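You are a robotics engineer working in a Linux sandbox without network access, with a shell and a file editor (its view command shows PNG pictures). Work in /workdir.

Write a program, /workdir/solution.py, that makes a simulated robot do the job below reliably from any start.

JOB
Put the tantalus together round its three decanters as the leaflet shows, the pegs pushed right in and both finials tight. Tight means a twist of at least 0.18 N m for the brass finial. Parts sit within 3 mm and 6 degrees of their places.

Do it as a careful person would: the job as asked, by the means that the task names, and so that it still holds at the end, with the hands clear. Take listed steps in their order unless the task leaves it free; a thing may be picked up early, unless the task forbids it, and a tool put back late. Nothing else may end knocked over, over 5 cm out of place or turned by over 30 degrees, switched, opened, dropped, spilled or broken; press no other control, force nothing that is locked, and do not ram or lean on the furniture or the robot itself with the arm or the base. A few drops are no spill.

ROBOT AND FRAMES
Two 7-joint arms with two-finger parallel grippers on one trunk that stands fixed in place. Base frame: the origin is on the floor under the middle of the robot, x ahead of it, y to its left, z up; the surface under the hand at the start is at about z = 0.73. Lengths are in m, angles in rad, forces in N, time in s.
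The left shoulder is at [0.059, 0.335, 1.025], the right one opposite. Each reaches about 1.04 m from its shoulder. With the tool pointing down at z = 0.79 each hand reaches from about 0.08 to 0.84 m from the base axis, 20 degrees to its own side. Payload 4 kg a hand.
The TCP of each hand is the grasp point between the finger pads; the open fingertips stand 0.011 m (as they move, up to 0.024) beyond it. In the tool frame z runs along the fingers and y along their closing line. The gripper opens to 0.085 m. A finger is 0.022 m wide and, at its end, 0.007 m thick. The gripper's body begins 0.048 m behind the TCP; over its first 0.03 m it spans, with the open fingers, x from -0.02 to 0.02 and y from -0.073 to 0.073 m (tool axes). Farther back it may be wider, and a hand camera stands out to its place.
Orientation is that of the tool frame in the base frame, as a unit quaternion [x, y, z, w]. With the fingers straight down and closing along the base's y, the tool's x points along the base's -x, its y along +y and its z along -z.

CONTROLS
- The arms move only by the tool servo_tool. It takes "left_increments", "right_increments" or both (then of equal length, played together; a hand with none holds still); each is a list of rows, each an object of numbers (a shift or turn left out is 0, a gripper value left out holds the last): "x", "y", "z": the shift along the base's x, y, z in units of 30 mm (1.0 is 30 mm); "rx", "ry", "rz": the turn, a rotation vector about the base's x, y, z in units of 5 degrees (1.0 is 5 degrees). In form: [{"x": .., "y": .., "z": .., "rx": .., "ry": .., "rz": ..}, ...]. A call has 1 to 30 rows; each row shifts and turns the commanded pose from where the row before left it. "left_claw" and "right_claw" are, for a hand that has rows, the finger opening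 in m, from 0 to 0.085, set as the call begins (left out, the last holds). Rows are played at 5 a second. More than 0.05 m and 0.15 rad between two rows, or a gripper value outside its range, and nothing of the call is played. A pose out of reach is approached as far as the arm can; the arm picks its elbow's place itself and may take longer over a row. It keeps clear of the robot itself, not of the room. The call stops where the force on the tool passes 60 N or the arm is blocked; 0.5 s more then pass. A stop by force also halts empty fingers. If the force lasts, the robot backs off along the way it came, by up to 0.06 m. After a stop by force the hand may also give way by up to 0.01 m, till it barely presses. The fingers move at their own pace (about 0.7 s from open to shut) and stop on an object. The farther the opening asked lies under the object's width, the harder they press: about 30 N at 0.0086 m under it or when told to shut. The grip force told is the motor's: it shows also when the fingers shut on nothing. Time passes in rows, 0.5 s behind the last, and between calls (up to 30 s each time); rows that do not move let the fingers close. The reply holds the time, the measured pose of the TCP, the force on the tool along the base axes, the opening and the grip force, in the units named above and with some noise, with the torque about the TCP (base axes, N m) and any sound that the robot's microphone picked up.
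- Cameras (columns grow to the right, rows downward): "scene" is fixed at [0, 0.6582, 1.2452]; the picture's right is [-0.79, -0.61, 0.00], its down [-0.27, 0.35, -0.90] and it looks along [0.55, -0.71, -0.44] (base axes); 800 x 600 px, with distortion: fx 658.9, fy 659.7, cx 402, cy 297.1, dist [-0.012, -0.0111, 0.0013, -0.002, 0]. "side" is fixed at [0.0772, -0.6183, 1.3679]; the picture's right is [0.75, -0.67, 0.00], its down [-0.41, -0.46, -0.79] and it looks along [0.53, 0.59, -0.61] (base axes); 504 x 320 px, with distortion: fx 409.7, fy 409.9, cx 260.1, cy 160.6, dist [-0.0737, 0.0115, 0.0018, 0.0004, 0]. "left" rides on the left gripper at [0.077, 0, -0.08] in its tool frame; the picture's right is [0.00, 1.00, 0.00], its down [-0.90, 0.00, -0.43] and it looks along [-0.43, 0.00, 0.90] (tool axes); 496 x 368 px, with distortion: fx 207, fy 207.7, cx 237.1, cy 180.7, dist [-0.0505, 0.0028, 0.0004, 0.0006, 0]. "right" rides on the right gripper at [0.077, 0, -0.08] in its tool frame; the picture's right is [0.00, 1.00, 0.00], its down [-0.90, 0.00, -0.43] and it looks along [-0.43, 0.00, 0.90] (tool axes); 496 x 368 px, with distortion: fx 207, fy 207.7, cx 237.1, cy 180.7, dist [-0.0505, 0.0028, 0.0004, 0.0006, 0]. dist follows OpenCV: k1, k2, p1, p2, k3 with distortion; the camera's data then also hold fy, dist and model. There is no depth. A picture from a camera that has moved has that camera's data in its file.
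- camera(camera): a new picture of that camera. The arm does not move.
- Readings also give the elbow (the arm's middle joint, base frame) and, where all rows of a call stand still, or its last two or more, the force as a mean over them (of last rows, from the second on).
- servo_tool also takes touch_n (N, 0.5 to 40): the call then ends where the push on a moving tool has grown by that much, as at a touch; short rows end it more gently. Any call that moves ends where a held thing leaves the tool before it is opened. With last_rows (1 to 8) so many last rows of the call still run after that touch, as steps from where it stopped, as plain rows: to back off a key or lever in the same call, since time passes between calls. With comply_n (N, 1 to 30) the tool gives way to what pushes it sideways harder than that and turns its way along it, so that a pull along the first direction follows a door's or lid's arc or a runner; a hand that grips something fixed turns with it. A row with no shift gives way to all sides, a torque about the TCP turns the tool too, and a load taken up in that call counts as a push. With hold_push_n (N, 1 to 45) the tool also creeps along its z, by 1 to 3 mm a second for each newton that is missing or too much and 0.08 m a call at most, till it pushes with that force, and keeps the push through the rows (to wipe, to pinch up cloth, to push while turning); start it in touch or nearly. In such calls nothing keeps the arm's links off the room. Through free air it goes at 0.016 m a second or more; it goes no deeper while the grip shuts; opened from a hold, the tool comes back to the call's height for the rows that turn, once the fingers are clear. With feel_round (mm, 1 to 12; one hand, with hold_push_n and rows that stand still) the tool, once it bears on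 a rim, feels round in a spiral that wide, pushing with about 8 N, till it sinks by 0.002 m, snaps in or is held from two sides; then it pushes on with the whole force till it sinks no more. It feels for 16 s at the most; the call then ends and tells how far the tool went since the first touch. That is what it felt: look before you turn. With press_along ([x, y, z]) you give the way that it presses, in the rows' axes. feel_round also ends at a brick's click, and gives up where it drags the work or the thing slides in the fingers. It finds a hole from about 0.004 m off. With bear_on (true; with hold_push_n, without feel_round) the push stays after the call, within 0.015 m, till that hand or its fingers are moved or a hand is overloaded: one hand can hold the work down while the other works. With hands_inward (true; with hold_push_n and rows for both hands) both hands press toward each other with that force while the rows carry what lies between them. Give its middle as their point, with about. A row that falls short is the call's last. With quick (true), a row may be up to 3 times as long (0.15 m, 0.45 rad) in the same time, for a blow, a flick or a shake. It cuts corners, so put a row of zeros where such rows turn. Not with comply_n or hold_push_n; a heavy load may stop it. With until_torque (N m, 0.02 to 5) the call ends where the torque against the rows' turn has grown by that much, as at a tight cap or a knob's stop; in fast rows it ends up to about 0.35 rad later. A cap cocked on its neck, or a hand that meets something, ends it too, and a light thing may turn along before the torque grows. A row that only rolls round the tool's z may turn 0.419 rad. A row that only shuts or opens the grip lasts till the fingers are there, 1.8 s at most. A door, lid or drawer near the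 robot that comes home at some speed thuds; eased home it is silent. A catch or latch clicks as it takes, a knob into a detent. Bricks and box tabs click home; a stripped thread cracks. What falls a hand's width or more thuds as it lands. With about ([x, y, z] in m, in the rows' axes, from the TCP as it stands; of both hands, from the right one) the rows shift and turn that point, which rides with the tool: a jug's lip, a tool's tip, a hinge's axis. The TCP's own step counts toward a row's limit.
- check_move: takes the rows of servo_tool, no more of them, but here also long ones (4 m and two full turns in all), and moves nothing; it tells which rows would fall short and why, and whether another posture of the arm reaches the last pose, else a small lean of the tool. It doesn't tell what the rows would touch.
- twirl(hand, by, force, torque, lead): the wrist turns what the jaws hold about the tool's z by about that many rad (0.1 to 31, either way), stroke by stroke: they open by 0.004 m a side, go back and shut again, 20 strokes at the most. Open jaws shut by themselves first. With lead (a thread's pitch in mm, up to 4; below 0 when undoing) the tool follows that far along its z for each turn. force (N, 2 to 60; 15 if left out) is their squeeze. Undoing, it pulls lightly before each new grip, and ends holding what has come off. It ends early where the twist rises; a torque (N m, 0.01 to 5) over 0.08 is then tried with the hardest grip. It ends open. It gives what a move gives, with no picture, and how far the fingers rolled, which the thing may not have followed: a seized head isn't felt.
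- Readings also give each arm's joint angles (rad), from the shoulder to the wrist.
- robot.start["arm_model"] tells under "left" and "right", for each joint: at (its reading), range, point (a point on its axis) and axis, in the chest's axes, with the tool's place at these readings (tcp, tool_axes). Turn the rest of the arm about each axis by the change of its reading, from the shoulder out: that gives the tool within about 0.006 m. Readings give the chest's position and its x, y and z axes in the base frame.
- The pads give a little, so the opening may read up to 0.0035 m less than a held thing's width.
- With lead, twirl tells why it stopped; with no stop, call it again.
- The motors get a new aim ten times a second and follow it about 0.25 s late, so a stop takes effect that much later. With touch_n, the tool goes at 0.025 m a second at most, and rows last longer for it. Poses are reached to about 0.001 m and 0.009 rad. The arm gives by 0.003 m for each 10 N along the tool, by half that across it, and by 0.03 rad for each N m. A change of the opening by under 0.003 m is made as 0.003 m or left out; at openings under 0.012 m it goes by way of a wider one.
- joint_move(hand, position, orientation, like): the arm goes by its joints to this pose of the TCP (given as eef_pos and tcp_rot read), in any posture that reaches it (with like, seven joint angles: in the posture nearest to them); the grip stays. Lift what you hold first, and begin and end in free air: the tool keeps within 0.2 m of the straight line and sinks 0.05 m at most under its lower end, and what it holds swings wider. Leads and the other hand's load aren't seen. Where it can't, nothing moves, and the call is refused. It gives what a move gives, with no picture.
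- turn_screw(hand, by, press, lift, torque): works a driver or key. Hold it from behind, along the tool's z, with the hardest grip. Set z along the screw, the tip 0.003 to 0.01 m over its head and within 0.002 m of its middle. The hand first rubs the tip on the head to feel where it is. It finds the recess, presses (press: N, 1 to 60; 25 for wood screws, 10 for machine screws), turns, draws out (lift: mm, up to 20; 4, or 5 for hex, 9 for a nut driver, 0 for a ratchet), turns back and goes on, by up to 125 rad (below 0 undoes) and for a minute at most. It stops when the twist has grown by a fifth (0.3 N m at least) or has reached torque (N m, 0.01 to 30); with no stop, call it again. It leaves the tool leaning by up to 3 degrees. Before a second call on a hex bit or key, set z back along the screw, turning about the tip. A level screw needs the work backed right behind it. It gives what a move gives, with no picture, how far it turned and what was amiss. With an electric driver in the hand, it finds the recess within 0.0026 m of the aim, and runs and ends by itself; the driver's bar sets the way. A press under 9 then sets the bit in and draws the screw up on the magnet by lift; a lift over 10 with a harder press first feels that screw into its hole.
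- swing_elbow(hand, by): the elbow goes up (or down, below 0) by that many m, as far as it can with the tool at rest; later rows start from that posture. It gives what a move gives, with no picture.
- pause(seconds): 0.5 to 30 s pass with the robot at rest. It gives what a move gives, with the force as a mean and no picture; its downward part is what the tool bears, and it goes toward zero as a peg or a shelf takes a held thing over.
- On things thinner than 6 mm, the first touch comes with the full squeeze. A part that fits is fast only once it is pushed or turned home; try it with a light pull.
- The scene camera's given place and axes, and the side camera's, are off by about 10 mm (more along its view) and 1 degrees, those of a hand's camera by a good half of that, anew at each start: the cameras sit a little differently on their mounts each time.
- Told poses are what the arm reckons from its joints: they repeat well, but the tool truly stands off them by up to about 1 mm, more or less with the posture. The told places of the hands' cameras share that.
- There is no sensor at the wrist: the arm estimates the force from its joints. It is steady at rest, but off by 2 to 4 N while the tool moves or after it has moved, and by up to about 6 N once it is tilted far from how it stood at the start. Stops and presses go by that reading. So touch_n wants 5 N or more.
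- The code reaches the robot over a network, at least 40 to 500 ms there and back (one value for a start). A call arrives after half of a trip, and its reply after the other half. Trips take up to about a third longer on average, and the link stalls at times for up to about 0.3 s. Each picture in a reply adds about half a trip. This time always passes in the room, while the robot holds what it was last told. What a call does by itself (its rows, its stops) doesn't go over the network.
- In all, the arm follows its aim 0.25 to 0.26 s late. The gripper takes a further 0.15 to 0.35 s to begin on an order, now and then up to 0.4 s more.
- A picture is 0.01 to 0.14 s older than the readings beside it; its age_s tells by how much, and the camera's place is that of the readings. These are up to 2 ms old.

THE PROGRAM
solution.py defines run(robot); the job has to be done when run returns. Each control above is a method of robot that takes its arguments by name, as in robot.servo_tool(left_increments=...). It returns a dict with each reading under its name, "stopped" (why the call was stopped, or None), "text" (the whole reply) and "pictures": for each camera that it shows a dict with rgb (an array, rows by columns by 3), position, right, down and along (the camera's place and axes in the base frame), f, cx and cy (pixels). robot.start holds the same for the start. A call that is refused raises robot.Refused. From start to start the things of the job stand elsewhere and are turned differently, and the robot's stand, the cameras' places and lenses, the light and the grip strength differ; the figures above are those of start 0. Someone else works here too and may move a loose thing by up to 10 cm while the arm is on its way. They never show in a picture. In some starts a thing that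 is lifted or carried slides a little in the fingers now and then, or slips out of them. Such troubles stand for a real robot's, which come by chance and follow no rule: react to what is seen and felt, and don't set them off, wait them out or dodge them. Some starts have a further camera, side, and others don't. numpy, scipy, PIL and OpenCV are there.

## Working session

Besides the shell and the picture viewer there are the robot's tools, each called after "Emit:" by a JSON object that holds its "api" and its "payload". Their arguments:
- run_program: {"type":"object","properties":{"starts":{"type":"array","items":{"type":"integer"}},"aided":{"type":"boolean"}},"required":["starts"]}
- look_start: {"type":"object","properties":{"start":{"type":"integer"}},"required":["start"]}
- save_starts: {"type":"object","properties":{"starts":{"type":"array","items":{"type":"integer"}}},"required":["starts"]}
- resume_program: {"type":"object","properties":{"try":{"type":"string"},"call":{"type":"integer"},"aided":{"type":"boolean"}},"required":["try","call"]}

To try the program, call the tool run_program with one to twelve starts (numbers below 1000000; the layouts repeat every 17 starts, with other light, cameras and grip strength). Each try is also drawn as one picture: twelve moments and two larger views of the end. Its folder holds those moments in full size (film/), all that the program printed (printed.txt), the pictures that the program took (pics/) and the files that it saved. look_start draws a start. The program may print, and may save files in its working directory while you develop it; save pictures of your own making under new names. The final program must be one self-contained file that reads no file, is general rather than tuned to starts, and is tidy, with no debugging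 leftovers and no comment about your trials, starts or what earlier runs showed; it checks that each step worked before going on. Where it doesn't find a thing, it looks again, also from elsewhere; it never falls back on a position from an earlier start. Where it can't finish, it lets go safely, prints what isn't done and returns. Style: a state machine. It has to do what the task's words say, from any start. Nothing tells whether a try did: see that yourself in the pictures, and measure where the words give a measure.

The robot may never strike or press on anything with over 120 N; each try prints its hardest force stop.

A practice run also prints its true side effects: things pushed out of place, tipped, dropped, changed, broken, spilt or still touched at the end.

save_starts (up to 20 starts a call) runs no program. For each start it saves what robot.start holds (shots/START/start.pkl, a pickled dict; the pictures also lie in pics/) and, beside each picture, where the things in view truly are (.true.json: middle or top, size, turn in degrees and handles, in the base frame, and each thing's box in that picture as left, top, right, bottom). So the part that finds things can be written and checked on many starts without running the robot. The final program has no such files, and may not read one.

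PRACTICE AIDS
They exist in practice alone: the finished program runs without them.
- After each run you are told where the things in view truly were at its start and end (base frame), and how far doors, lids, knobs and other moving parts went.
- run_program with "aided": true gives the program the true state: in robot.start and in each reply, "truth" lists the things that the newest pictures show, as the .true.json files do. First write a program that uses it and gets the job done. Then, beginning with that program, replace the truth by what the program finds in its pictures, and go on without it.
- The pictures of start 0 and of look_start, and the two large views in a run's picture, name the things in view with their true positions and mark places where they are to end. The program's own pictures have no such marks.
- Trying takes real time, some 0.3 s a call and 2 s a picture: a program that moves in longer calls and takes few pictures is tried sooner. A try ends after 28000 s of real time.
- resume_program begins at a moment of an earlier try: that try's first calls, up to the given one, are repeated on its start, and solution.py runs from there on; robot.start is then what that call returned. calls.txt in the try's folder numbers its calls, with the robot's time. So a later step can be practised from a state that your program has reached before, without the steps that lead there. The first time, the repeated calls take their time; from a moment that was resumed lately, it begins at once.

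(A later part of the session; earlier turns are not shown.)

```bash
cd /workdir && cat src/b_vision.py src/c_search.py
```

```text
# ---------------------------------------------------------------- pictures

def camera_pose(picture):
    pose = shift(picture["position"])
    axes = np.c_[picture["right"], picture["down"], picture["along"]]
    pose[:3, :3] = Rotation.from_matrix(axes).as_matrix()
    return pose


COLOURS = ("wood", "brass", "red", "green", "blue", "paper", "table", "seam")
LINEAR = np.linspace(0, 1, 256, dtype=np.float32) ** 2.2


def ramp(x, off, on):
    return np.clip((x - off) / (on - off), 0, 1)


def colour_maps(light):
    """How much each pixel looks like each of COLOURS, given its light relative to the table's.

    A seam is an edge between two faces of pale wood. The last map tells how far a pixel
    can be trusted: not where it is black or glaring.
    """
    r, g, b = np.moveaxis(np.log(cv2.GaussianBlur(light, (0, 0), 0.7) + 0.012), -1, 0)
    level, red, blue = (r + g + b) / 3, r - g, b - g
    warm, yellow = red + 0.1 * level.clip(max=0), 0.17 * level.clip(max=0) - blue
    table = ramp(abs(warm), 0.25, 0.15) * ramp(abs(yellow), 0.4, 0.25)
    slope = np.hypot(*np.gradient(level))
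    maps = [ramp(warm, 0.15, 0.3) * ramp(red, 1.25, 1) * ramp(blue, -1.3, -1) * ramp(blue, 0.3, 0.1),
            ramp(yellow - 0.6 * red.clip(0), 0.15, 0.45) * ramp(red, -0.35, -0.15),
            ramp(red, 0.95, 1.3) * ramp(blue, 0.55, 0.35),
            ramp(red, -0.35, -0.7) * ramp(blue, -0.15, -0.45),
            ramp(blue, 0.45, 0.85) * ramp(level, -0.6, -1) * ramp(red, 0.4, 0.2),
            ramp(blue, 0.2, 0.4) * ramp(level, -1.6, -1.1) * ramp(red, 0, -0.15),
            table * ramp(level, -1.4, -0.9),
            ramp(slope, 0.04, 0.2) * cv2.erode(table * ramp(level, -2.6, -2), np.ones((5, 5))),
            ramp(level, -4, -3.3) * ramp(level, 1, 0.6).clip(0.2)]
    return np.dstack(maps)


class View:
    """A picture of a hand camera, with the tool's pose, opening and load at that moment."""

    def __init__(self, picture, mount, tool, width, load=None):
        self.told, self.mount, self.tool = camera_pose(picture), mount, tool
        self.held = {load: copy.copy(load)}
        self.focal = np.array([picture["f"], picture.get("fy", picture["f"])])
        self.centre = np.array([picture["cx"], picture["cy"]])
        self.dist = picture.get("dist", (0,) * 5)
        self.rgb = np.ascontiguousarray(picture["rgb"], np.uint8)
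        self.open = self.past_the_hand(width)
        self.colours = None

    def sort_colours(self, table_light):
        """Keep the colour maps, each weighted by the last, which is the trust in a pixel."""
        maps = colour_maps(self.light / table_light)
        maps[..., -1] *= self.open
        maps[..., :-1] *= maps[..., -1:]
        self.colours = (maps * 255).astype(np.uint8)

    @property
    def light(self):
        return cv2.LUT(self.rgb, LINEAR)

    @property
    def pose(self):
        return self.told @ self.mount

    def project(self, points):
        """Pixel places of points in the base frame; what is not ahead lands far outside."""
        pose = self.pose
        local = (points - pose[:3, 3]) @ pose[:3, :3]
        depth = np.maximum(local[..., 2], 1e-3)
        x, y = local[..., 0] / depth, local[..., 1] / depth
        rr = np.minimum(x * x + y * y, 4)
        k1, k2, p1, p2, k3 = self.dist
        gain = 1 + rr * (k1 + rr * (k2 + rr * k3))
        pixels = np.stack([x * gain + 2 * p1 * x * y + p2 * (rr + 2 * x * x),
                           y * gain + 2 * p2 * x * y + p1 * (rr + 2 * y * y)], -1)
        return np.where(local[..., 2:] > 0.02, pixels * self.focal + self.centre, -1e4)

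    def past_the_hand(self, width):
        """The mask of the pixels that the hand's own fingers leave free."""
        mask = np.zeros(self.rgb.shape[:2], np.uint8)
        mask[4:-4, 4:-4] = 1
        spheres = hand_spheres(width)
        spheres = spheres[(spheres[:, 2] > -0.09) & (np.abs(spheres[:, 0]) < 0.02)]
        centres = apply(self.tool, spheres[:, :3])
        depths = (centres - self.pose[:3, 3]) @ self.pose[:3, 2]
        for pixel, radius in zip(self.project(centres), spheres[:, 3] / depths * self.focal[0]):
            if np.abs(pixel).max() < 2000:
                cv2.circle(mask, tuple(np.round(pixel).astype(int)), int(radius * 1.1 + 2.5), 0, -1)
        return mask

    @staticmethod
    def sample(image, pixels, how=cv2.INTER_LINEAR):
        """The image's values at pixel places (n, m, 2), zero outside it."""
        return cv2.remap(image, pixels.astype(np.float32), None, how)

    def shows(self, points, pixels, others=(), slack=1.5 * MM):
        """Which points are in the picture, neither behind the hand nor behind another part."""
        seen = self.sample(self.open, pixels[None], cv2.INTER_NEAREST)[0] > 0
        eye = self.pose[:3, 3]
        sight = unit(points - eye)
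        for part in (self.held.get(other, other) for other in others):
            if (norm(np.cross(sight, part.centre - eye), axis=1)[seen] < norm(part.shape.half)).any():
                seen &= ~hidden(points, eye, part.shape.solids, part.pose, slack)
        return seen


def hidden(points, eye, solids, pose, slack):
    """Which points lie behind solids at a pose, these taken to be larger by a slack."""
    eye = apply(inv(pose), eye)
    rays = apply(inv(pose), points)[:, None] - eye + 1e-9
    half = solids[:, 3:6] + slack
    half[:, :2] -= 0.15 * solids[:, 6:]
    ends = [(solids[:, :3] + side * np.maximum(half, 0) - eye) / rays for side in (-1, 1)]
    enter, leave = np.minimum(*ends).max(-1), np.maximum(*ends).min(-1)
    before = 1 - (3 * MM + 2 * max(slack, 0)) / norm(rays, axis=-1)
    return ((enter < leave) & (leave > 0) & (enter < before)).any(1)


class Trace:
    """The visible edge samples of a shape in a view, and the picture's contrast across them."""

    STEP = 0.5

    def __init__(self, view, shape, pose, others, reach):
        eye = view.pose[:3, 3]
        edges = carried(pose, shape.edges(apply(inv(pose), eye)[0]))
        back = unit(eye - edges[:, :3])
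        one, two = (back * edges[:, 6:9]).sum(1), (back * edges[:, 9:12]).sum(1)
        keep = (np.maximum(one, two) > 0.15) & (np.minimum(abs(one), abs(two)) > 0.08)
        keep &= view.shows(edges[:, :3], view.project(edges[:, :3]), others)
        keep &= ~hidden(edges[:, :3], eye, shape.solids[:len(shape.blocks)], pose, -0.7 * MM)
        edges, self.outline = edges[keep], (one * two < 0)[keep]
        self.local = apply(inv(pose), edges[:, :3])
        self.pixels = view.project(edges[:, :3])
        along = unit(view.project(edges[:, :3] + 1e-4 * edges[:, 3:6]) - self.pixels)
        self.normal = along[:, ::-1] * (-1, 1)
        outward = view.project(edges[:, :3] + 1e-4 * (edges[:, 6:9] + edges[:, 9:12])) - self.pixels
        self.normal *= np.where((outward * self.normal).sum(1) < 0, -1, 1)[:, None]
        self.offsets = np.arange(-reach - 1, reach + 1.01, self.STEP)
        self.contrast = np.zeros((len(edges), len(self.offsets)))
        if len(edges):
            steps = np.arange(-reach - 2, reach + 2.01, self.STEP)
            across = self.pixels[:, None] + steps[:, None] * self.normal[:, None]
            image = view.light
            light = sum(view.sample(image, across + k * along[:, None], cv2.INTER_CUBIC)
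                        for k in (-1, 0, 1)).clip(0) / 3
            self.rise = norm(light[:, 4:] - light[:, :-4], axis=2)
            level = (light[:, 4:] + light[:, :-4]).mean(2) / 2
            self.contrast = self.rise / (level + 0.004) ** 0.75

    def best_slide(self, reach):
        """The shift in the picture that lays the most samples on edges."""
        slides = grid(*[np.arange(-reach, reach + 0.1)] * 2)
        slides = slides[norm(slides, axis=1) <= reach]
        columns = np.round((slides @ self.normal.T - self.offsets[0]) / self.STEP).astype(int)
        found = np.sqrt(np.minimum(self.contrast, 1))[np.arange(len(self.normal)), columns].mean(1)
        return slides[np.argmax(found * (1 - 0.1 * (norm(slides, axis=1) / reach) ** 2))]

    def match(self, spread, slide=(0, 0)):
        """For each sample the offset to the likeliest edge near it, and that edge's weight."""
        rise = self.rise
        peak = np.zeros(rise.shape, bool)
        peak[:, 1:-1] = (rise[:, 1:-1] >= rise[:, :-2]) & (rise[:, 1:-1] > rise[:, 2:])
        away = self.offsets - (self.normal @ slide)[:, None]
        merit = peak * np.minimum(self.contrast, 0.6) * np.exp(-0.5 * (away / spread) ** 2)
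        rows, k = np.arange(len(rise)), merit.argmax(1).clip(1, rise.shape[1] - 2)
        a, b, c = rise[rows, k - 1], rise[rows, k], rise[rows, k + 1]
        offset = self.offsets[k] + self.STEP * 0.5 * (a - c) / np.minimum(a - 2 * b + c, -1e-9)
        weight = np.clip((self.contrast[rows, k] - 0.06) / 0.25, 0, 1) * (merit[rows, k] > 0.01)
        return np.where(weight > 0, offset, 0), weight


def doubt(sizes, axes=UPRIGHT):
    """How firmly a pose is known, from its likely errors (mm, degrees) along some axes."""
    both = np.kron(np.eye(2), axes[:3, :3])
    return both @ np.diag(1 / (np.array(sizes) * np.repeat((MM, DEG), 3)) ** 2) @ both.T


LEVEL, PROPPED = doubt((15, 15, 0.3, 0.15, 0.15, 8)), doubt((6, 6, 4, 8, 8, 8))
STANDING, MOUNTED = doubt((2, 2, 0.2, 0.15, 0.15, 1)), doubt((5, 5, 7, 0.6, 0.6, 0.6))
HELD, HELD_WOOD = (0.4, 0.3, 0.4, 0.4, 0.5, 0.4), (0.6, 0.4, 0.6, 0.6, 2, 0.6)


def fit_edges(views, shape, pose, firmness, others, reach, mounts=()):
    """Lay a shape on the edges in the views, up to reach pixels from where a pose puts it.

    The camera mounts that are listed are corrected along the way. Gives the pose and the
    share of the shape's edges that were found.
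    """
    back = shift(-shape.middle)
    now = first = pose @ inv(back)
    size, swell = 7 + 6 * len(mounts), 0.0
    spreads = [s for s in (2.5, 2.0, 1.5, 1.2, 1.0) if s <= reach]
    for spread in spreads:
        sliding = spread == spreads[0] and reach > 3
        matches = []
        for view in views:
            trace = Trace(view, shape, now @ back, others, reach + 3 if sliding else 5)
            if len(trace.local) >= 6:
                offset, weight = trace.match(spread, trace.best_slide(reach) if sliding else (0, 0))
                matches.append((view, trace, trace.pixels + offset[:, None] * trace.normal, weight))
        for again in range(3):
            H, g = np.zeros((size, size)), np.zeros(size)
            hits = samples = 0
            for view, trace, target, weight in matches:
                P = apply(now @ back, trace.local)
                pixels = view.project(P + np.r_[np.zeros((1, 3)), 1e-5 * np.eye(3)][:, None])
                across = ((pixels - target) * trace.normal).sum(-1)
                error, slope = across[0] + swell * trace.outline, (across[1:] - across[0]).T / 1e-5
                J = np.zeros((len(P), size))
                J[:, :7] = np.c_[slope, np.cross(P - now[:3, 3], slope), trace.outline]
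                for k, mount in enumerate(mounts):
                    if mount is view.mount:
                        lever, axes = np.cross(P - view.pose[:3, 3], slope), view.told[:3, :3]
                        J[:, 7 + 6 * k:13 + 6 * k] = -np.c_[slope @ axes, lever @ axes]
                scale = reach if sliding and not again else 0.45 * spread
                trust = weight / (1 + (error / scale) ** 2) / (0.15 + 0.01 * len(P))
                H += J.T @ (J * trust[:, None])
                g += J.T @ (trust * error)
                hits += ((weight > 0.2) & (abs(error) < 0.8)).sum()
                samples += len(P)
            prior = block_diag(firmness, 1 / 0.4 ** 2, *(MOUNTED for _ in mounts))
            strayed = np.hstack([between(first, now), swell, *(between(UPRIGHT, m) for m in mounts)])
            step = -np.linalg.solve(H + prior, g + prior @ strayed)
            now, swell = moved(now, step[:6]), swell + step[6]
            for mount, motion in zip(mounts, step[7:].reshape(-1, 6)):
                mount[:] = moved(mount, motion)
    return now @ back, hits / max(samples, 1)


def fit_mouth(views, pose, others):
    """Shift a standing decanter so that the even, dark ring of its mouth matches the views.

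    Gives the pose and how well it matches, up to 1.
    """
    moves = grid(*[np.arange(-4.5, 4.6, 0.25) * MM] * 2, [0])
    radii = np.array([9.7, 11.6, 13.2, 15.1]) * MM
    rings, scores = hoops(pose, [NECK_TOP] * 4, radii, 32).reshape(4, 32, 3), []
    for view in views:
        seen = view.shows(rings[1], view.project(rings[1]), others)
        if seen.sum() >= 10:
            light = np.log(view.light + 0.01)
            shades = [view.sample(light, view.project(ring[seen] + moves[:, None])) for ring in rings]
            unlike = norm(shades - np.median(shades[1], axis=1)[:, None], axis=-1).clip(max=0.5)
            scores.append((1, -1, -1, 1) @ unlike.mean(-1))
    if not scores:
        return pose, 0
    score = np.mean(scores, axis=0) - 0.04 * (norm(moves, axis=1) / (4 * MM)) ** 2
    return shift(moves[score.argmax()]) @ pose, score.max()


# ---------------------------------------------------------------- finding the parts

CORNER, CELL, CELLS = np.array([0.1, -0.9, TABLE]), np.array([5, 5, 8]) * MM, (220, 300, 19)
FLOOR = (CORNER + CELL * grid(*map(np.arange, CELLS[:2]), [0])).reshape(*CELLS[:2], 3)


def to_cells(points):
    """The indices of the floor cells under points."""
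    cells = np.round((points[..., :2] - CORNER[:2]) / CELL[:2]).astype(int)
    return tuple(np.moveaxis(cells.clip(0, np.array(CELLS[:2]) - 1), -1, 0))


def footprints(parts):
    """The mask of the floor cells that lie under parts."""
    mask = np.zeros(CELLS[:2], np.uint8)
    for part in parts:
        rows, columns = to_cells(apply(part.pose, part.shape.skin))
        cv2.fillConvexPoly(mask, cv2.convexHull(np.c_[columns, rows].astype(np.int32)), 1)
    return mask


def table_light(views):
    """The colour of the lit table top, which fills most of the space ahead of the robot."""
    points = grid(np.arange(0.5, 0.7, 0.01), np.arange(-0.5, 0.2, 0.01), [TABLE])
    found = []
    for view in views:
        pixels = view.project(points)
        found.append(view.sample(view.light, pixels[None])[0][view.shows(points, pixels)])
    found = np.vstack(found)
    return np.median(found[found[:, 1] >= np.median(found[:, 1])], axis=0)


class Volume:
    """Cells over the table, each with how far the views agree that it shows each colour."""

    def __init__(self, views):
        self.cells = np.zeros((len(COLOURS), *CELLS), np.float16)
        for k in range(CELLS[2]):
            layer = FLOOR + Z * k * CELL[2]
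            total = sum(view.sample(view.colours, view.project(layer), cv2.INTER_NEAREST)
                        / np.float32(255) for view in views)
            self.cells[..., k] = np.moveaxis(total[..., :-1] / (total[..., -1:] + 0.3), -1, 0)

    def table_top(self):
        """The mask of the floor cells where the table is bare, and two opposite corners of it."""
        seen = self.cells[COLOURS.index("table"), :, :, 0].astype(np.float32)
        bare = cv2.morphologyEx((seen > 0.6).astype(np.uint8), cv2.MORPH_OPEN, np.ones((5, 5)))
        _, labels = cv2.connectedComponents(cv2.dilate(bare, np.ones((9, 9))))
        bare *= labels == np.bincount(labels[bare > 0], minlength=1).argmax()
        rows = cv2.morphologyEx(bare, cv2.MORPH_OPEN, np.ones((13, 13))).any(1)
        places = FLOOR[rows][:, seen[rows].sum(0) > rows.sum() / 4, :2]
        if not places.size:
            raise Setback("the table is not in view")
        return bare, np.array([places[0, 0], places[-1, -1]])

    def take_out(self, part):
        """Empty the cells that a known part accounts for."""
        near = norm(FLOOR[..., :2] - part.centre[:2], axis=-1) < norm(part.shape.half) + 0.01
        points = FLOOR[near][:, None] + np.outer(np.arange(CELLS[2]) * CELL[2], Z)
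        free = part.shape.distance(apply(inv(part.pose), points)) > 4 * MM
        self.cells[COLOURS.index(part.colour)][near] *= free

    def candidates(self, part, rest, places, count):
        """Poses, at some of the places, in which the part fills cells of its colour and no others."""
        cells = self.cells[COLOURS.index(part.colour)].astype(np.float32)
        strides = np.array(cells.strides) // cells.itemsize
        reach = np.ones([2 * int(part.shape.half.min() / CELL[0] + 1) + 1] * 2)
        low = cv2.dilate(cells[..., :7].max(-1), reach) > 0.2
        places = places[(cells[..., 12] > 0.15 if part.shape is LEAFLET else low)[to_cells(places)]]
        starts = np.round((places - CORNER) / CELL).astype(int) @ strides

        def scores(which, probes):
            filled, spilt = (cells.take(starts[which, None] + p, mode="clip") for p in probes)
            return filled.mean(1) - spilt.mean(1)

        points = [apply(rest, p) for p in part.shape.probes(part.colour)]
        points = [p[(p[:, 2] > -3 * MM) & (p[:, 2] < 0.14)] for p in points]
        ways = int(np.clip(norm(points[0][:, :2], axis=1).max() / (2 * MM), 16, 90))
        found, chosen = [], []
        for heading in headings(part.shape, rest, ways):
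            probes = [np.round(apply(heading, p) / CELL).astype(int) @ strides for p in points]
            best = np.argsort(-scores(slice(None), [p[::7] for p in probes]))[:150]
            found += [(score, places[k], heading @ rest) for score, k in zip(scores(best, probes), best)]
        for score, place, way in sorted(found, key=lambda entry: -entry[0])[:1500]:
            if score > 0.08 and len(chosen) < count and not any(
                    norm(p - place) < 0.02 and w[:, 2] @ way[:, 2] > 0 for p, w in chosen):
                chosen.append((place, way))
        return [shift(place) @ way for place, way in chosen]


def headings(shape, rest, count):
    """Turns about the vertical; a round part that stands on end needs but one."""
    count = 1 if shape.round and abs(rest[2, 2]) > 0.99 else count
    return turn(np.outer(np.arange(count) * 2 * np.pi / count, Z))


def agreement(part, pose, views, others):
    """How much of what the views show of a part, taken to be at a pose, has its colour."""
    points = apply(pose, part.shape.probes(part.colour)[0])
    total = np.zeros(len(COLOURS) + 1)
    for view in views:
        pixels = view.project(points)
        seen = view.shows(points, pixels, others)
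        total += view.sample(view.colours, pixels[None], cv2.INTER_NEAREST)[0][seen].sum(0) / 255
    return total[COLOURS.index(part.colour)] / (total[-1] + 2)


def lying(shape, pose):
    """A pose turned about the part's axis so that its y is level, where that changes nothing."""
    if not shape.round:
        return pose
    level = np.cross(Z, pose[:3, 2]) if abs(pose[2, 2]) < 0.99 else Y - pose[:3, 2] * pose[1, 2]
    result = pose.copy()
    result[:3, :2] = np.c_[np.cross(unit(level), pose[:3, 2]), unit(level)]
    return result


def at_rest(shape, pose):
    """The nearest pose in which the shape rests on the table."""
    pose = lying(shape, pose)
    rests = [rest @ spin for rest in shape.rests for spin in (UPRIGHT, turn(Z * np.pi))]
    rest = max(rests, key=lambda T: T[2, :3] @ pose[2, :3])
    level = pose[:3, :3] @ rest[:3, :3].T
    heading = np.arctan2(level[1, 0] - level[0, 1], level[0, 0] + level[1, 1])
    return shift([*apply(pose, shape.middle)[0, :2], TABLE]) @ turn(Z * heading) @ rest


def resting(shape, pose):
    """Whether a pose is one in which the shape rests on the table."""
    return stride(between(shape.like(at_rest(shape, pose), pose), pose)) < MM


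def stride(steps):
    """How far any point of a hand or a part moves, roughly, for shifts and turns."""
    return norm(steps[..., :3], axis=-1) + 0.15 * norm(steps[..., 3:], axis=-1)


ORDER = ("green", "red", "blue")
FLAT_TOPPED = (PLINTH, RACK, PEG_REST)
IN_GROOVE = shift(np.array([-47, 0, 16.3]) * MM) @ turn(Y * np.pi / 2)
GROOVES = [turn(Z * way) @ shift(Y * y * MM) @ IN_GROOVE for way in (0, np.pi) for y in (-28, 28)]
FOUND, FARTHEST = 0.35, 0.95
SLIDE_MARGINS = {POST: 0.08, BAR: 0.08, PEG: 0.12, DECANTER: 0.1, STOPPER: 0.13, FINIAL: 0.2}


class World:
    """What is known of the table and of the things on it."""

    def __init__(self):
        self.plinth, self.bar = Part("plinth", PLINTH, "wood"), Part("bar", BAR, "wood")
        self.posts = [Part("post", POST, "wood") for _ in range(2)]
        self.pegs = [Part("peg", PEG, "brass") for _ in range(2)]
        self.finials = [Part("finial", FINIAL, "brass") for _ in range(2)]
        self.decanters = [Part(f"{colour} decanter", DECANTER, colour) for colour in ORDER]
        self.stoppers = [Part(f"{colour} stopper", STOPPER, colour) for colour in ORDER]
        self.peg_rest = Part("peg rest", PEG_REST, "seam")
        self.fixtures = [Part("leaflet", LEAFLET, "paper"), Part("rack", RACK, "seam"), self.peg_rest]
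        self.pieces = [self.bar, *self.posts, *self.decanters, *self.stoppers,
                       *self.pegs, *self.finials]
        self.parts = [self.plinth, *self.fixtures, *self.pieces]
        self.table, self.top = np.zeros(CELLS[:2], np.uint8), np.zeros((0, 2))

    def note_table(self, bare, corners):
        """Add to what is known of the table: the mask of its free cells and its corners."""
        corners = np.vstack([self.top, corners])
        self.top = np.array([corners.min(0), corners.max(0)])
        self.table |= bare & self.over_table(FLOOR, 0.01)

    def over_table(self, points, margin):
        return ((points[..., :2] > self.top[0] - margin) & (points[..., :2] < self.top[1] + margin)).all(-1)

    def around(self, *left_out):
        """The things whose place is known, but for some."""
        return [part for part in self.parts if part.sure and part not in left_out]

    def loose(self):
        return [part for part in self.pieces if part.sure and not part.slot]

    def clearance(self, parts):
        """For each floor cell, the distance to parts, to unknown things and to the table's rim."""
        free = np.pad(self.table & self.over_table(FLOOR, -0.01) & (1 - footprints(parts)), 1)
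        return cv2.distanceTransform(free, cv2.DIST_L2, 5)[1:-1, 1:-1] * CELL[0]

    def ground(self, area):
        """The places in an area where a thing could lie: on the table, and on other things."""
        heights = np.where(self.over_table(FLOOR, 0.005), 0.0, -1.0)
        for part in self.around():
            near = footprints([part]) > 0
            local = apply(inv(part.pose), FLOOR[near] + 5 * MM * Z)
            top = np.full(len(local), part.shape.high[2] if part.shape in FLAT_TOPPED else -1)
            for x, y, radius, floor in part.shape.holes if part is self.plinth else ():
                top[norm(local[:, :2] - (x, y), axis=1) < radius] = floor
            heights[near] = np.where(part.shape.distance(local) < 0, top, heights[near])
        places = FLOOR + heights[..., None] * Z
        return places[area & (heights == 0)], places[area & (heights > 0)]

    def put(self, part, pose):
        """Note a part's pose; what is fitted to the plinth goes with it."""
        for rider in self.pieces if part is self.plinth else ():
            if rider.slot:
                rider.pose = pose @ inv(part.pose) @ rider.pose
        part.pose, part.sure = pose, True

    def best_views(self, part, pose, views):
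        """The five views that show a part at a pose best, of those that show a good deal of it."""
        points, others = apply(pose, part.shape.probes(part.colour)[0][::4]), self.around(part)
        shown = {view: view.shows(points, view.project(points), others).mean() for view in views}
        return sorted((view for view in views if shown[view] > 0.15),
                      key=lambda view: -shown[view] / norm(view.pose[:3, 3] - points.mean(0)))[:5]

    def refit(self, part, pose, views, reach=8, firmness=LEVEL, mounts=()):
        """Fit a part from a pose on; gives the new pose and how well it matches, up to 1."""
        others = self.around(part)
        flat = firmness is LEVEL and resting(part.shape, pose)
        pose, share = fit_edges(views, part.shape, pose, firmness, others, reach, mounts)
        pose = at_rest(part.shape, pose) if flat else lying(part.shape, pose)
        return pose, share * np.sqrt(min(1, 1.5 * agreement(part, pose, views, others)))

    def follow_up(self, part, views, near=LEVEL, far=LEVEL):
        """Fit a part where it is thought to be or, if that matches clearly better, farther off.

        Cut glass shows so many edges that a free fit matches it almost anywhere, while the
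        outline of a decanter shows only in part.
        """
        close = self.refit(part, part.pose, views, 3, near)
        wide = self.refit(part, self.refit(part, part.pose, views, 16, far)[0], views, 3, far)
        margin = 0.08 if far is LEVEL else 0.35 if part.colour in ORDER else 0.18
        pose, quality = wide if wide[1] > close[1] + margin else close
        return part.shape.like(pose, part.pose), quality * (1.5 if part.shape is DECANTER else 1)

    def follow_load(self, part, view, taken_at):
        """The pose of a part in the fingers: where it was, or slid down between the pads.

        It may have slid as the tool stands now, as it stood at the taking, or on the way.
        """
        firmness = doubt(HELD_WOOD if part.colour == "wood" else HELD, view.tool)
        ups = [view.tool[:3, :3] @ unit(tool[2, :3] * (1, 0, 1)) for tool in (view.tool, taken_at)]
        ups = ups[:1] if ups[0] @ ups[1] > 0.9 else [*ups, unit(sum(ups))]
        best, best_merit = part.pose, FOUND
        for sag, up in [(0, Z), *itertools.product((1.5, 3, 4.5, *range(6, 40, 2)), ups)]:
            if sag > 10 and best_merit > 0.6:
                break
            pose, quality = self.refit(part, shift(-sag * MM * up) @ part.pose, [view], 3, firmness)
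            merit = quality - (SLIDE_MARGINS[part.shape] + 0.007 * sag if sag else 0)
            if merit > best_merit:
                best, best_merit = pose if sag or part.colour not in ORDER else part.pose, merit
        return part.shape.like(best, part.pose)

    def find_upright(self, part, pose, views):
        """Note just where a post or a decanter stands in the plinth, if the views show that."""
        if part.shape is DECANTER:
            pose, quality = fit_mouth(views, pose, self.around(part))
        else:
            pose, quality = fit_edges(views, POST, pose, STANDING, self.around(part), 4)
        if quality > (0.25 if part.shape is DECANTER else 0.4):
            part.pose = pose

    def reorient(self, part, views):
        """Try every way in which a part can lie where it was found, and keep the best match."""
        height = max(0, apply(part.pose, part.shape.skin)[:, 2].min() - TABLE)
        place = shift([*part.centre[:2], TABLE + height * (height > 4 * MM)])
        fits = [self.refit(part, part.pose, views)]
        for rest in part.shape.rests if part.shape in (STOPPER, FINIAL) else ():
            fits += [self.refit(part, place @ heading @ rest, views) for heading in headings(part.shape, rest, 8)]
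        pose = max(fits, key=lambda fit: fit[1])[0]
        level = self.refit(part, pose, views, 4)
        propped = self.refit(part, self.refit(part, pose, views, 6, PROPPED)[0], views, 4, PROPPED)
        part.pose, quality = propped if propped[1] > level[1] + 0.1 else level
        part.sure = quality > FOUND

    def guesses(self, part, volume, area):
        """Poses that a part may be in, with their odds, the likeliest kinds first."""
        on_table, raised = self.ground(area & (part.shape is LEAFLET or FLOOR[..., 0] < FARTHEST))
        if part.shape is PEG and self.peg_rest.sure:
            yield from ((1.2, self.peg_rest.pose @ groove) for groove in GROOVES)
        if part is self.peg_rest:
            for peg in volume.candidates(self.pegs[0], IN_GROOVE, on_table, 3):
                yield from ((1.2, peg @ inv(groove)) for groove in GROOVES[:2])
        if part.pose is not None:
            yield from ((1, pose) for pose in (part.pose, *part.dropped_in))
        usual, *unusual = part.shape.rests
        kinds = [(1, usual, on_table, 5), *((0.75, rest, on_table, 3) for rest in unusual)]
        if part in self.pieces:
            kinds += [(0.65, rest, raised, 2) for rest in part.shape.rests]
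        for odds, rest, places, count in kinds:
            yield from ((odds, pose) for pose in volume.candidates(part, rest, places, count))

    def search(self, wanted, views, volume, area=True):
        """Look for parts in an area, or all over the table; those that are found become sure."""
        for part in self.around():
            volume.take_out(part)
        for part in wanted:
            best_merit = 0
            for odds, pose in self.guesses(part, volume, area):
                if best_merit > 0.8 * odds and odds < 1:
                    break
                near = self.best_views(part, pose, views)
                pose, quality = self.refit(part, self.refit(part, pose, near)[0], near, 4)
                if quality > FOUND and odds * quality > best_merit and self.has_room(part, pose):
                    best_merit, best = odds * quality, pose
            if best_merit:
                self.put(part, part.shape.like(best, turn(Z * -np.pi / 2)) if part is self.plinth else best)
                volume.take_out(part)

    def has_room(self, part, pose):
        """Whether a part could be at a pose without lying within another."""
        points = apply(pose, part.shape.probes(part.colour)[0])
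        return all((other.shape.distance(apply(inv(other.pose), points)) < -MM).mean() < 0.15
                   for other in self.around(part, self.peg_rest))
```

```bash
cd /workdir && cat src/f_robot.py src/e_plans.py
```

```text
# ---------------------------------------------------------------- the robot

ROW_UNITS = np.repeat((30 * MM, 5 * DEG), 3)
OPEN, GIVE_ALONG = 85 * MM, 0.25 * MM


def to_rows(poses):
    steps = (between(a, b) / ROW_UNITS for a, b in zip(poses, poses[1:]))
    return [dict(zip(("x", "y", "z", "rx", "ry", "rz"), map(float, step))) for step in steps]


def straight(start, goal, count):
    """Evenly spaced poses along the straight way to a goal."""
    motion = between(start, goal)
    return [moved(start, motion * (k + 1) / count) for k in range(count)]


def backed(tool, by=HOVER):
    """A tool pose drawn back along the fingers."""
    return tool @ shift(-Z * by)


class Arm:
    """One arm: its last readings, its camera and the part that it holds.

    grip is the tool's pose in the frame of the load, and taken_at its pose when it took the load.
    While the hand is in among things, way_back holds the free pose that it came from. A folded
    wrist is bent the other way round, and swivel is the turn of the upper arm, which is 0 with
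    the elbow at its highest.
    """

    def __init__(self, hand, start):
        self.hand = hand
        self.load = self.grip = self.taken_at = self.way_back = None
        self.read(start)
        self.mount = np.eye(4)
        self.camera_in_tool = inv(self.pose) @ camera_pose(start["pictures"][hand])

    def read(self, reply):
        self.pose = shift(reply[self.hand + "_eef_pos"])
        self.pose[:3, :3] = Rotation.from_quat(reply[self.hand + "_tcp_rot"]).as_matrix()
        joints = reply[self.hand + "_joint angles"]
        self.twist, self.folded = np.pi - OUTWARD[self.hand] * joints[6], joints[5] < 0
        self.swivel, self.width = abs(joints[2]), reply[self.hand + "_width"]
        self.force = np.array(reply.get(self.hand + "_mean force", reply[self.hand + "_force"]))
        if self.load:
            self.load.pose = self.pose @ inv(self.grip)

    @property
    def state(self):
        return to_states(self.hand, self.pose, None if self.folded else self.twist)

    @property
    def tangled(self):
        return self.folded or self.swivel > 1.6

    def spheres(self, opening=None):
        """What moves with the tool: the hand, also at a new opening, and its load."""
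        spheres = [hand_spheres(width) for width in (self.width, opening) if width is not None]
        if self.load:
            spheres.append(self.load.shape.spheres(self.grip))
        return np.vstack(spheres)


class Rig:
    """Both arms, moved along lists of tool poses."""

    def __init__(self, robot):
        self.robot = robot
        self.arms = {hand: Arm(hand, robot.start) for hand in HANDS}

    def other(self, arm):
        return self.arms[HANDS[1 - HANDS.index(arm.hand)]]

    def call(self, control, **arguments):
        """Use a control and take its readings in; gives the reply."""
        try:
            reply = getattr(self.robot, control)(**arguments)
        except self.robot.Refused as refusal:
            raise Setback(f"{control} was refused: {refusal}") from refusal
        for arm in self.arms.values():
            arm.read(reply)
        for arm in self.arms.values():
            if arm.load and ("left the tool" in (reply["stopped"] or "") or arm.width < 4 * MM):
                lost, arm.load = arm.load, None
                lost.sure = False
                raise Setback(f"the {lost.name} slipped out of the fingers")
        return reply

    def play(self, paths, claw=None, still=2, **options):
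        """Move arms through equally long lists of poses; tells whether a touch ended the move."""
        rows = {arm: to_rows([arm.pose, *poses]) + [{"x": 0.0}] * still for arm, poses in paths.items()}
        for first in range(0, max(map(len, rows.values())), 30):
            for arm in rows:
                options[arm.hand + "_increments"] = rows[arm][first:first + 30]
                if claw is not None:
                    options[arm.hand + "_claw"] = float(np.clip(claw, 0, OPEN))
            stopped = self.call("servo_tool", **options)["stopped"]
            if stopped and "as much as was asked" in stopped:
                return True
            if stopped:
                raise (Blocked if "blocked" in stopped else Setback)(stopped)
        return False

    def slide(self, arm, goal, step=15 * MM, **options):
        """Go straight to a tool pose; tells whether a touch ended the move."""
        motion = between(arm.pose, goal)
        count = int(max(norm(motion[:3]) / step, norm(motion[3:]) / min(0.12, 6 * step))) + 1
        return self.play({arm: straight(arm.pose, goal, count)}, **options)

    def settle(self, arm, goal):
        """Go to a near tool pose in free air, correcting for what the joints fall short by."""
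        for _ in range(4):
            error = stride(between(arm.pose, goal) * (1, 1, 1, 0.4, 0.4, 0.4))
            if error < 0.6 * MM or self.slide(arm, goal, 5 * MM, touch_n=12):
                break

    def creep(self, arm, goal, what):
        """Go straight and slowly to a tool pose where nothing should be met."""
        if self.slide(arm, goal, 5 * MM, touch_n=10):
            raise Setback(f"the {arm.hand} hand met something on its way to the {what}")

    def lower(self, arm, goal):
        """Go down to a tool pose, and a little beyond, unless the load bears; tells whether it does."""
        free = arm.force[2]
        bears = (self.slide(arm, goal, 4 * MM, touch_n=7)
                 or self.slide(arm, shift(-6 * MM * Z) @ goal, 2 * MM, touch_n=7))
        self.play({arm: []}, still=3)
        if arm.force[2] - free > 5:
            self.slide(arm, shift(Z * GIVE_ALONG * (arm.force[2] - free - 3)) @ arm.pose)
        return bears

    def push(self, arm, ahead, distance, limit, stay=None):
        """Push step by step, by a distance or up to a force, and ease off again.

        The hand that is to stay backs the work and keeps its place. Gives how far the push
        went, and the force at its end.
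        """
        starts = {each: each.pose for each in (arm, stay) if each}
        free, step = arm.force, (6 if stay else 2.5) * MM

        def gone():
            moves = [between(start, each.pose)[:3] @ ahead for each, start in starts.items()]
            return moves[0] - sum(moves[1:])

        def force():
            return (free - arm.force) @ ahead

        def advance(by):
            goals = {**starts, arm: shift(ahead * (gone() + by)) @ starts[arm]}
            self.play({each: straight(each.pose, goal, 3) for each, goal in goals.items()}, still=3)

        try:
            for _ in range(45):
                if gone() > distance - MM or force() > limit:
                    break
                advance(min(step, distance - gone() + 1.5 * MM))
            result = gone(), force()
        except Blocked:
            result = gone(), np.inf
        for _ in range(15):
            if force() > 4:
                advance(-step * min(1, force() / 8))
        return result

    def set_claw(self, arm, opening):
        self.play({arm: []}, claw=opening, still=5)

    def can_follow(self, arm, path):
        """Whether the robot itself finds that the arm gets along a path of states."""
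        lengths = stride(np.diff(path, axis=0)) + 1e-6
        counts = 1 + ((30 - len(lengths)) * lengths / lengths.sum()).astype(int)
        states = [np.linspace(a, b, n + 1)[1:] for a, b, n in zip(path, path[1:], counts)]
        rows = to_rows([arm.pose, *to_poses(np.vstack(states))])
        try:
            reply = self.robot.check_move(**{arm.hand + "_increments": rows})
        except self.robot.Refused:
            return False
        return not any("would fall short" in key for key in reply)

    def follow(self, arm, path, claw=None):
        """Travel along a path of states, easing into each corner."""
        step = (30 if arm.load else 42) * MM
        poses = []
        for a, b in zip(path, path[1:]):
            count = int(max(norm(b[:3] - a[:3]) / step, norm(b[3:] - a[3:]) / 0.135)) + 1
            shares = np.r_[0.5:count, count, count] / count
            poses += list(to_poses(a + np.outer(shares, b - a)))
        self.play({arm: poses}, claw=claw, still=1)
        if stride(between(arm.pose, poses[-1])) > 6 * MM:
            self.slide(arm, poses[-1])
        if stride(between(arm.pose, poses[-1])) > 6 * MM:
            raise Setback(f"the {arm.hand} arm fell short of its goal")

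    def look(self, arm):
        picture = self.robot.camera(camera=arm.hand)["pictures"][arm.hand]
        arm.pose = camera_pose(picture) @ inv(arm.camera_in_tool)
        if arm.load:
            arm.load.pose = arm.pose @ inv(arm.grip)
        return View(picture, arm.mount, arm.pose, arm.width, arm.load)


# ---------------------------------------------------------------- grips and plans

HOVER, LIFT, SLACK = 55 * MM, 30 * MM * Z, 18 * MM

Hold = namedtuple("Hold", "pose width cost")
Goal = namedtuple("Goal", "pose way hands")
Leg = namedtuple("Leg", "hand hold width take leave stop")


def holds(shape, height, width, tilts, backs, rolls=(0,), spin=0, aside=0, cost=0):
    """Tool poses in a part's frame for gripping it at a height on its axis, or aside (mm, degrees).

    The tool is tilted about the closing line, rolled across it, and kept back from the axis.
    The first of each list is the best.
    """
    found = []
    for tilt, back, roll in itertools.product({*tilts, *np.negative(tilts)}, backs,
                                              {*rolls, *np.negative(rolls)}):
        pose = (shift((aside * MM, 0, height * MM)) @ turn(Z * spin * DEG) @ turn(X * roll * DEG)
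                @ turn(Y * tilt * DEG) @ DOWN @ shift(-Z * back * MM))
        if gaps(hand_spheres(width * MM + SLACK), pose, [Part("held", shape, pose=UPRIGHT)]) > 2 * MM:
            awkward = abs(abs(tilt) - tilts[0]) / 70 + abs(back - backs[0]) / 10 + abs(roll) / 60
            found.append(Hold(pose, width * MM, cost + awkward))
    return found


HOLDS = {
    POST: (holds(POST, 106, 26, (65, 57, 48, 75, 90, 105), (10,), spin=90)
           + holds(POST, 106, 46, (65, 57, 75, 90), (10, 18), cost=0.5)),
    PEG: (holds(PEG, 0, 15, (110,), (15,))
          + holds(PEG, 4, 15, (90, 100), (18, 19.5), cost=0.6)),
    DECANTER: (holds(DECANTER, 123, 29, range(0, 76, 15), (14,))
               + holds(DECANTER, 55, 58, (60, 75, 90), (5,), cost=1.5)),
    STOPPER: (holds(STOPPER, 38, 29, range(0, 121, 15), (10, 14, 17))
              + holds(STOPPER, 5, 16, (115, 100, 130), (16,), cost=1.5)),
    BAR: (holds(BAR, 49.7, 12, (0, 20), (10, 19), (0, 15, 28, 40, 55, 75, 95))
          + [hold for aside in (0, 70, -70, 110, -110)
             for hold in holds(BAR, 6.75, 13.5, (0, 35), (14,), (90,), aside=aside, cost=abs(aside) / 50)]),
    FINIAL: holds(FINIAL, 11.3, 26, range(0, 136, 15), (15.7, 18, 20)),
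}
MAKESHIFT_HOLDS = {
    POST: [hold for height in (50, 165) for width, spin in ((26, 90), (46, 0))
           for hold in holds(POST, height, width, (90, 60, 120), (16,), spin=spin, cost=2)],
    PEG: [hold for height, back in ((28, 19.5), (50, 21), (72, 22))
          for hold in (holds(PEG, height, 7, (93,), (back,), cost=2)
                       + holds(PEG, height, 7, (63, 123), (back + 3,), cost=2))],
    DECANTER: holds(DECANTER, 45, 58, (105, 120, 135), (8,), cost=2),
    STOPPER: (holds(STOPPER, 26, 52, (0, 20, 40), (14, 18), (90,), cost=2)
              + holds(STOPPER, 38, 29, (135, 150), (14,), cost=2)
              + holds(STOPPER, 36, 33, (90, 70, 110, 45, 135, 20, 160), (17,), (25, 50, 70), cost=3)),
    BAR: [hold for aside in (-45, 45) for hold in holds(BAR, 28, 12, (90, 110, 130), (16,), (0,), 90, aside, 2)],
    FINIAL: holds(FINIAL, 12, 26, (90, 70, 110, 45, 135, 20, 160, 0, 180), (19,), (0, 25, 50, 70, 90), cost=2),
}


def rate(shape, options, pose, way, obstacles, least_gap=2.5 * MM):
    """The cost, by hand, hold and spin, of taking or leaving a part that comes or goes by a way."""
    costs = np.empty((len(HANDS), len(options), len(shape.spins)))
    tools = pose @ shape.spins @ np.array([hold.pose for hold in options])[:, None]
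    widths = np.array([hold.width for hold in options])
    for (k, hand), width in itertools.product(enumerate(HANDS), set(widths)):
        alike = tools[widths == width]
        costs[k, widths == width] = effort(hand, alike, (way, -HOVER * alike[..., :3, 2]),
                                           hand_spheres(width + SLACK), obstacles, least_gap)
    return costs


def stops(world, part, keep_free):
    """Free places to put a part down at: for each its pose, its cost and the number of its rest."""
    clearance = world.clearance(world.around() + keep_free)
    spots = FLOOR[::3, ::3][clearance[::3, ::3] > 25 * MM]
    found = []
    for number, rest in enumerate(part.shape.rests[:2] if len(spots) else ()):
        for heading in headings(part.shape, rest, 8 if number else 12):
            skin = apply(heading @ rest, part.shape.skin[::2])
            room = clearance[to_cells(spots[:, None] + skin)].min(1)
            for handy in grid((0.4, 0.55)[:1 + (part.shape.round and not number)], (0.3, 0, -0.3), [TABLE]):
                costs = norm(spots - handy, axis=1) + 3 * (1 - room.clip(max=0.06) / 0.06) ** 2
                k = costs.argmin()
                if room[k] > 15 * MM:
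                    found.append((shift(spots[k]) @ heading @ rest, costs[k] + 0.5 * number, number))
    return found


def plan(world, part, goal, obstacles, keep_free, tool_states):
    """Yield first legs, the best first, of ways to bring a part to a goal.

    Without a goal any free place will do. The way may lead by stops on the table, where the
    part is turned over, gripped anew or left for the other hand. A hold costs more each time
    that it has been tried on the part, so that the plans don't go round in circles. Makeshift
    holds only serve to get a part out of a corner.
    """
    shape = part.shape
    options = HOLDS[shape] + (MAKESHIFT_HOLDS[shape] if part.snags else [])
    own = np.array([[hold.cost + 0.4 * part.tried[hand, h] for h, hold in enumerate(options)] for hand in HANDS])
    first = rate(shape, options, part.pose, LIFT, obstacles, (0.5 if part.snags else 1.5) * MM) + own[..., None]
    poses, rates, to_go = [], [], []
    if goal:
        poses, rates, to_go = [goal.pose], [rate(shape, options, goal.pose, goal.way, obstacles)], [0]
        rates[0][[hand not in goal.hands for hand in HANDS]] = rates[0][:, len(HOLDS[shape]):] = np.inf
        if shape is FINIAL:
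            rates[0][:, [hold.pose[2, 2] > -0.999 for hold in options]] = np.inf
    if np.isinf(first).all() or (goal and np.isinf(rates[0]).all()):
        return
    for by_stops in (False, True) if goal else (True,):
        if by_stops:
            for pose, cost, number in stops(world, part, [] if goal else keep_free):
                poses.append(pose)
                rates.append(rate(shape, options, shift(2 * MM * Z) @ pose, LIFT, obstacles) + cost / 2)
                to_go.append(np.inf if goal or number else cost / 2)
        if not poses:
            return
        best = np.array(rates).min(-1)
        links = 1 + (best[:, None] + best + own).min((-1, -2))
        for _ in range(3):
            to_go = list(np.minimum(to_go, (links + to_go).min(1)))
        totals = first.min(-1) + best + np.reshape(to_go, (-1, 1, 1))
        legs = []
        for stop, k, h in zip(*np.unravel_index(np.argsort(totals, None)[:12], totals.shape)):
            takes, leaves = (pose @ shape.spins @ options[h].pose for pose in (part.pose, poses[stop]))
            a, b = to_states(HANDS[k], takes), to_states(HANDS[k], leaves)
            costs = (to_go[stop] + first[k, h][:, None] + rates[stop][k, h]
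                     + 0.3 * stride(a - tool_states[k])[:, None] + 0.6 * stride(a[:, None] - b))
            for _ in range(3):
                i, j = np.unravel_index(costs.argmin(), costs.shape)
                if costs[i, j] < (20 if by_stops else 3):
                    legs.append((costs[i, j], Leg(HANDS[k], h, options[h].width, takes[i], leaves[j],
                                                  None if goal and not stop else poses[stop])))
                near = 2 if shape.round else 0
                costs[max(i - near, 0):i + near + 1] = costs[:, max(j - near, 0):j + near + 1] = np.inf
        yield from (leg for _, leg in sorted(legs, key=lambda entry: entry[0]))


# ---------------------------------------------------------------- the leaflet

class Slot:
    """A place on the plinth for one of some parts, and the slots of what bears it.

    The part goes in along its axis by depth, and waits before that by lead farther out. A light
    touch leaves it short of home by short. All three count along the part's z. A part that
    stands out by more than within has met the rim; out is how far the one in the slot does.
    play is how far a part may be off to the side and still go in.
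    """

    def __init__(self, parts, pose, depth, lead, short=0.0, within=13 * MM, hosts=(), play=MM):
        self.parts, self.pose, self.hosts, self.play = parts, pose, hosts, play
        self.depth, self.lead, self.short, self.within = depth, lead, short, within
        self.out, self.done = 0.0, False

    @property
    def part(self):
        return next((part for part in self.parts if part.slot is self), None)

    def place(self, plinth_pose):
        """The pose of a part that is home, given where the parts that bear it stand."""
        pose = plinth_pose @ self.pose
        if self.hosts:
            spots = np.array([apply(host.part.pose, Z * (self.pose[2, 3] + self.depth - host.pose[2, 3]))[0]
                              for host in self.hosts])
            pose[:2, 3] = spots.mean(0)[:2]
            if len(spots) == 2:
                across = spots[1] - spots[0]
                pose[:3, :3] = turn(Z * np.arctan2(across[1], across[0]))[:3, :3]
        return pose

    def way_out(self, pose):
        """The shift from a part's pose at home to where it waits before going in."""
        return pose[..., :3, 2] * (self.depth + self.lead)


def leaflet(world):
    """The steps of the leaflet, each with the slots that it fills, from left to right."""
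    ends, foot = (-POST_SPAN, POST_SPAN), PLINTH_TOP - TENON
    stud = STUD_TOP - POST_TOP
    posts = [Slot(world.posts, shift((x, 0, foot)), TENON, 12 * MM) for x in ends]
    pegs = [Slot(world.pegs, shift((x, -PLINTH_FRONT - PEG_HEAD, PEG_HEIGHT)) @ turn(-X * np.pi / 2),
                 PEG_HEAD - PEG_LENGTH, -8 * MM, short=-18 * MM) for x in ends]
    decanters = [Slot([part], shift((k * POCKET_PITCH, 0, POCKET_FLOOR)), PLINTH_TOP - POCKET_FLOOR,
                      12 * MM, within=8 * MM, play=1.6 * MM) for part, k in zip(world.decanters, (-1, 0, 1))]
    stoppers = [Slot([part], host.pose @ shift(Z * (NECK_TOP - PLUG)), PLUG, 20 * MM, 13 * MM, 13 * MM,
                     [host], 1.4 * MM)
                for part, host in zip(world.stoppers, decanters)]
    bar = [Slot([world.bar], shift(Z * (foot + POST_TOP)), stud, 12 * MM, hosts=posts)]
    finials = [Slot(world.finials, host.pose @ shift(Z * (POST_TOP + BAR_THICK)), stud - BAR_THICK,
                    30 * MM, 6.5 * MM, 9 * MM, [host], 0.7 * MM) for host in posts]
    return dict(posts=posts, pegs=pegs, decanters=decanters, stoppers=stoppers, bar=bar, finials=finials)


SHUT, ROUND_A_PEG = hand_spheres(0), np.vstack([hand_spheres(0), hand_spheres(15 * MM + SLACK)])
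PUSHER = (turn(X * np.pi / 2) @ shift((0, -18.7 * MM, 17.3 * MM))
          @ turn(Z * np.pi / 2) @ turn(Y * -20 * DEG) @ DOWN)
WEB_GRIPS = np.array([shift((x, 0, 46.5 * MM)) @ turn(Z * way) @ DOWN
                      for x in (-POCKET_PITCH / 2, POCKET_PITCH / 2) for way in (np.pi / 2, -np.pi / 2)])
WEB, WORK_ROOM = 11.5 * MM, Shape(blocks=[((0, 0, 50), (380, 420, 100))])


def backstop_poses():
    """Poses of a shut hand that touches the plinth from behind, beside a post at x = 0."""
    plinth, post = Part("plinth", PLINTH, pose=UPRIGHT), Part("post", POST, pose=shift(Z * 7 * MM))
    back, aside, heading, half = grid((0, 5), (-35, -30, -25, 25, 30, 35), (83, 90, 97), (0, 180)).T * DEG
    tools = (turn(np.outer(back, -X)) @ turn(np.outer(aside, Y))
             @ turn(np.outer(heading + half, Z)) @ DOWN)
    tools[:, :3, 3] = (0, PLINTH_FRONT + 20 * MM, 18 * MM) - 21 * MM * tools[:, :3, 2]
    tools[:, 1, 3] -= gaps(SHUT[SHUT[:, 2] > 5 * MM], tools, [plinth])
    return tools[(gaps(SHUT, tools, [plinth]) > -0.3 * MM) & (gaps(SHUT, tools, [post]) > 8 * MM)]


BACKSTOPS = backstop_poses()


def lane_costs(slot, plinth_poses, obstacles):
    """For each hand, the cost of pushing a peg all the way into its slot."""
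    poses = plinth_poses @ slot.pose
    return np.array([effort(hand, poses @ PUSHER, [slot.way_out(poses)], ROUND_A_PEG, obstacles, 4 * MM)
                     for hand in HANDS])


def teams(slot, plinth_pose, obstacles):
    """Ways to push a peg, the best first: the cost, the pushing hand and the other's pose."""
    lanes = lane_costs(slot, plinth_pose[None], obstacles)[:, 0]
    tools = plinth_pose @ shift(X * slot.pose[0, 3]) @ BACKSTOPS
    back, home = plinth_pose[:3, 1] * 10 * MM, plinth_pose @ slot.pose
    pushes = shift(np.outer((0, 1), slot.way_out(home))) @ home @ PUSHER
    found = []
    for pusher, backer, lane in zip(HANDS, HANDS[::-1], lanes):
        apart = norm(skeleton(backer, tools)[:, :, None] - np.vstack(skeleton(pusher, pushes)), axis=-1).min((1, 2))
        costs = (lane + np.where(apart > 0.11, ramp(apart, 0.16, 0.11), np.inf)
                 + effort(backer, tools, [back, back - HOVER * tools[:, :3, 2]], SHUT, obstacles))
        found += [(cost, pusher, tool) for cost, tool in zip(costs, tools) if np.isfinite(cost)]
    return sorted(found, key=lambda entry: entry[0])


def work_pose(world, steps):
    """A pose of the plinth, near its present one, where the hands get at peg holes and studs."""
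    moves = grid(np.arange(-0.09, 0.091, 0.01), np.arange(-0.12, 0.121, 0.006), np.arange(-12, 13, 4) * DEG)
    poses = turn(np.outer(moves[:, 2], Z)) @ world.plinth.pose
    poses[:, :3, 3] = world.plinth.pose[:3, 3] + moves * (1, 1, 0)
    far = norm(moves[:, :2], axis=1)
    costs = 10 * far + 60 * (far - 0.04).clip(0) + 2 * abs(moves[:, 2]) + 0.5 * (stride(moves) > MM)
    fixtures = [part for part in world.fixtures if part.sure]
    costs[gaps(PLINTH.spheres(), poses, fixtures) < 12 * MM] = np.inf
    costs[world.clearance([])[to_cells(apply(poses, PLINTH.skin))].min(1) == 0] += 3
    for peg, finial in zip(steps["pegs"], steps["finials"]):
        costs += lane_costs(peg, poses, fixtures).min(0) if not peg.done else 0
        tools = poses @ finial.pose @ shift(Z * 33 * MM) @ turn(np.outer((0, np.pi), Z))[:, None] @ DOWN
        costs += np.min([effort(hand, tools, [HOVER * Z], SHUT, []) for hand in HANDS], axis=(0, 1))
    best, least = None, np.inf
    for k in np.argsort(costs)[:300]:
        if costs[k] >= least:
            break
        cost = costs[k]
        for peg in steps["pegs"]:
            team = teams(peg, poses[k], fixtures)[:1]
            cost += 0 if peg.done else team[0][0] - lane_costs(peg, poses[[k]], fixtures).min() if team else np.inf
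        if cost < least:
            best, least = poses[k], cost
    if best is None:
        raise Setback("there is no place for the plinth where the hands get at it")
    return best
```

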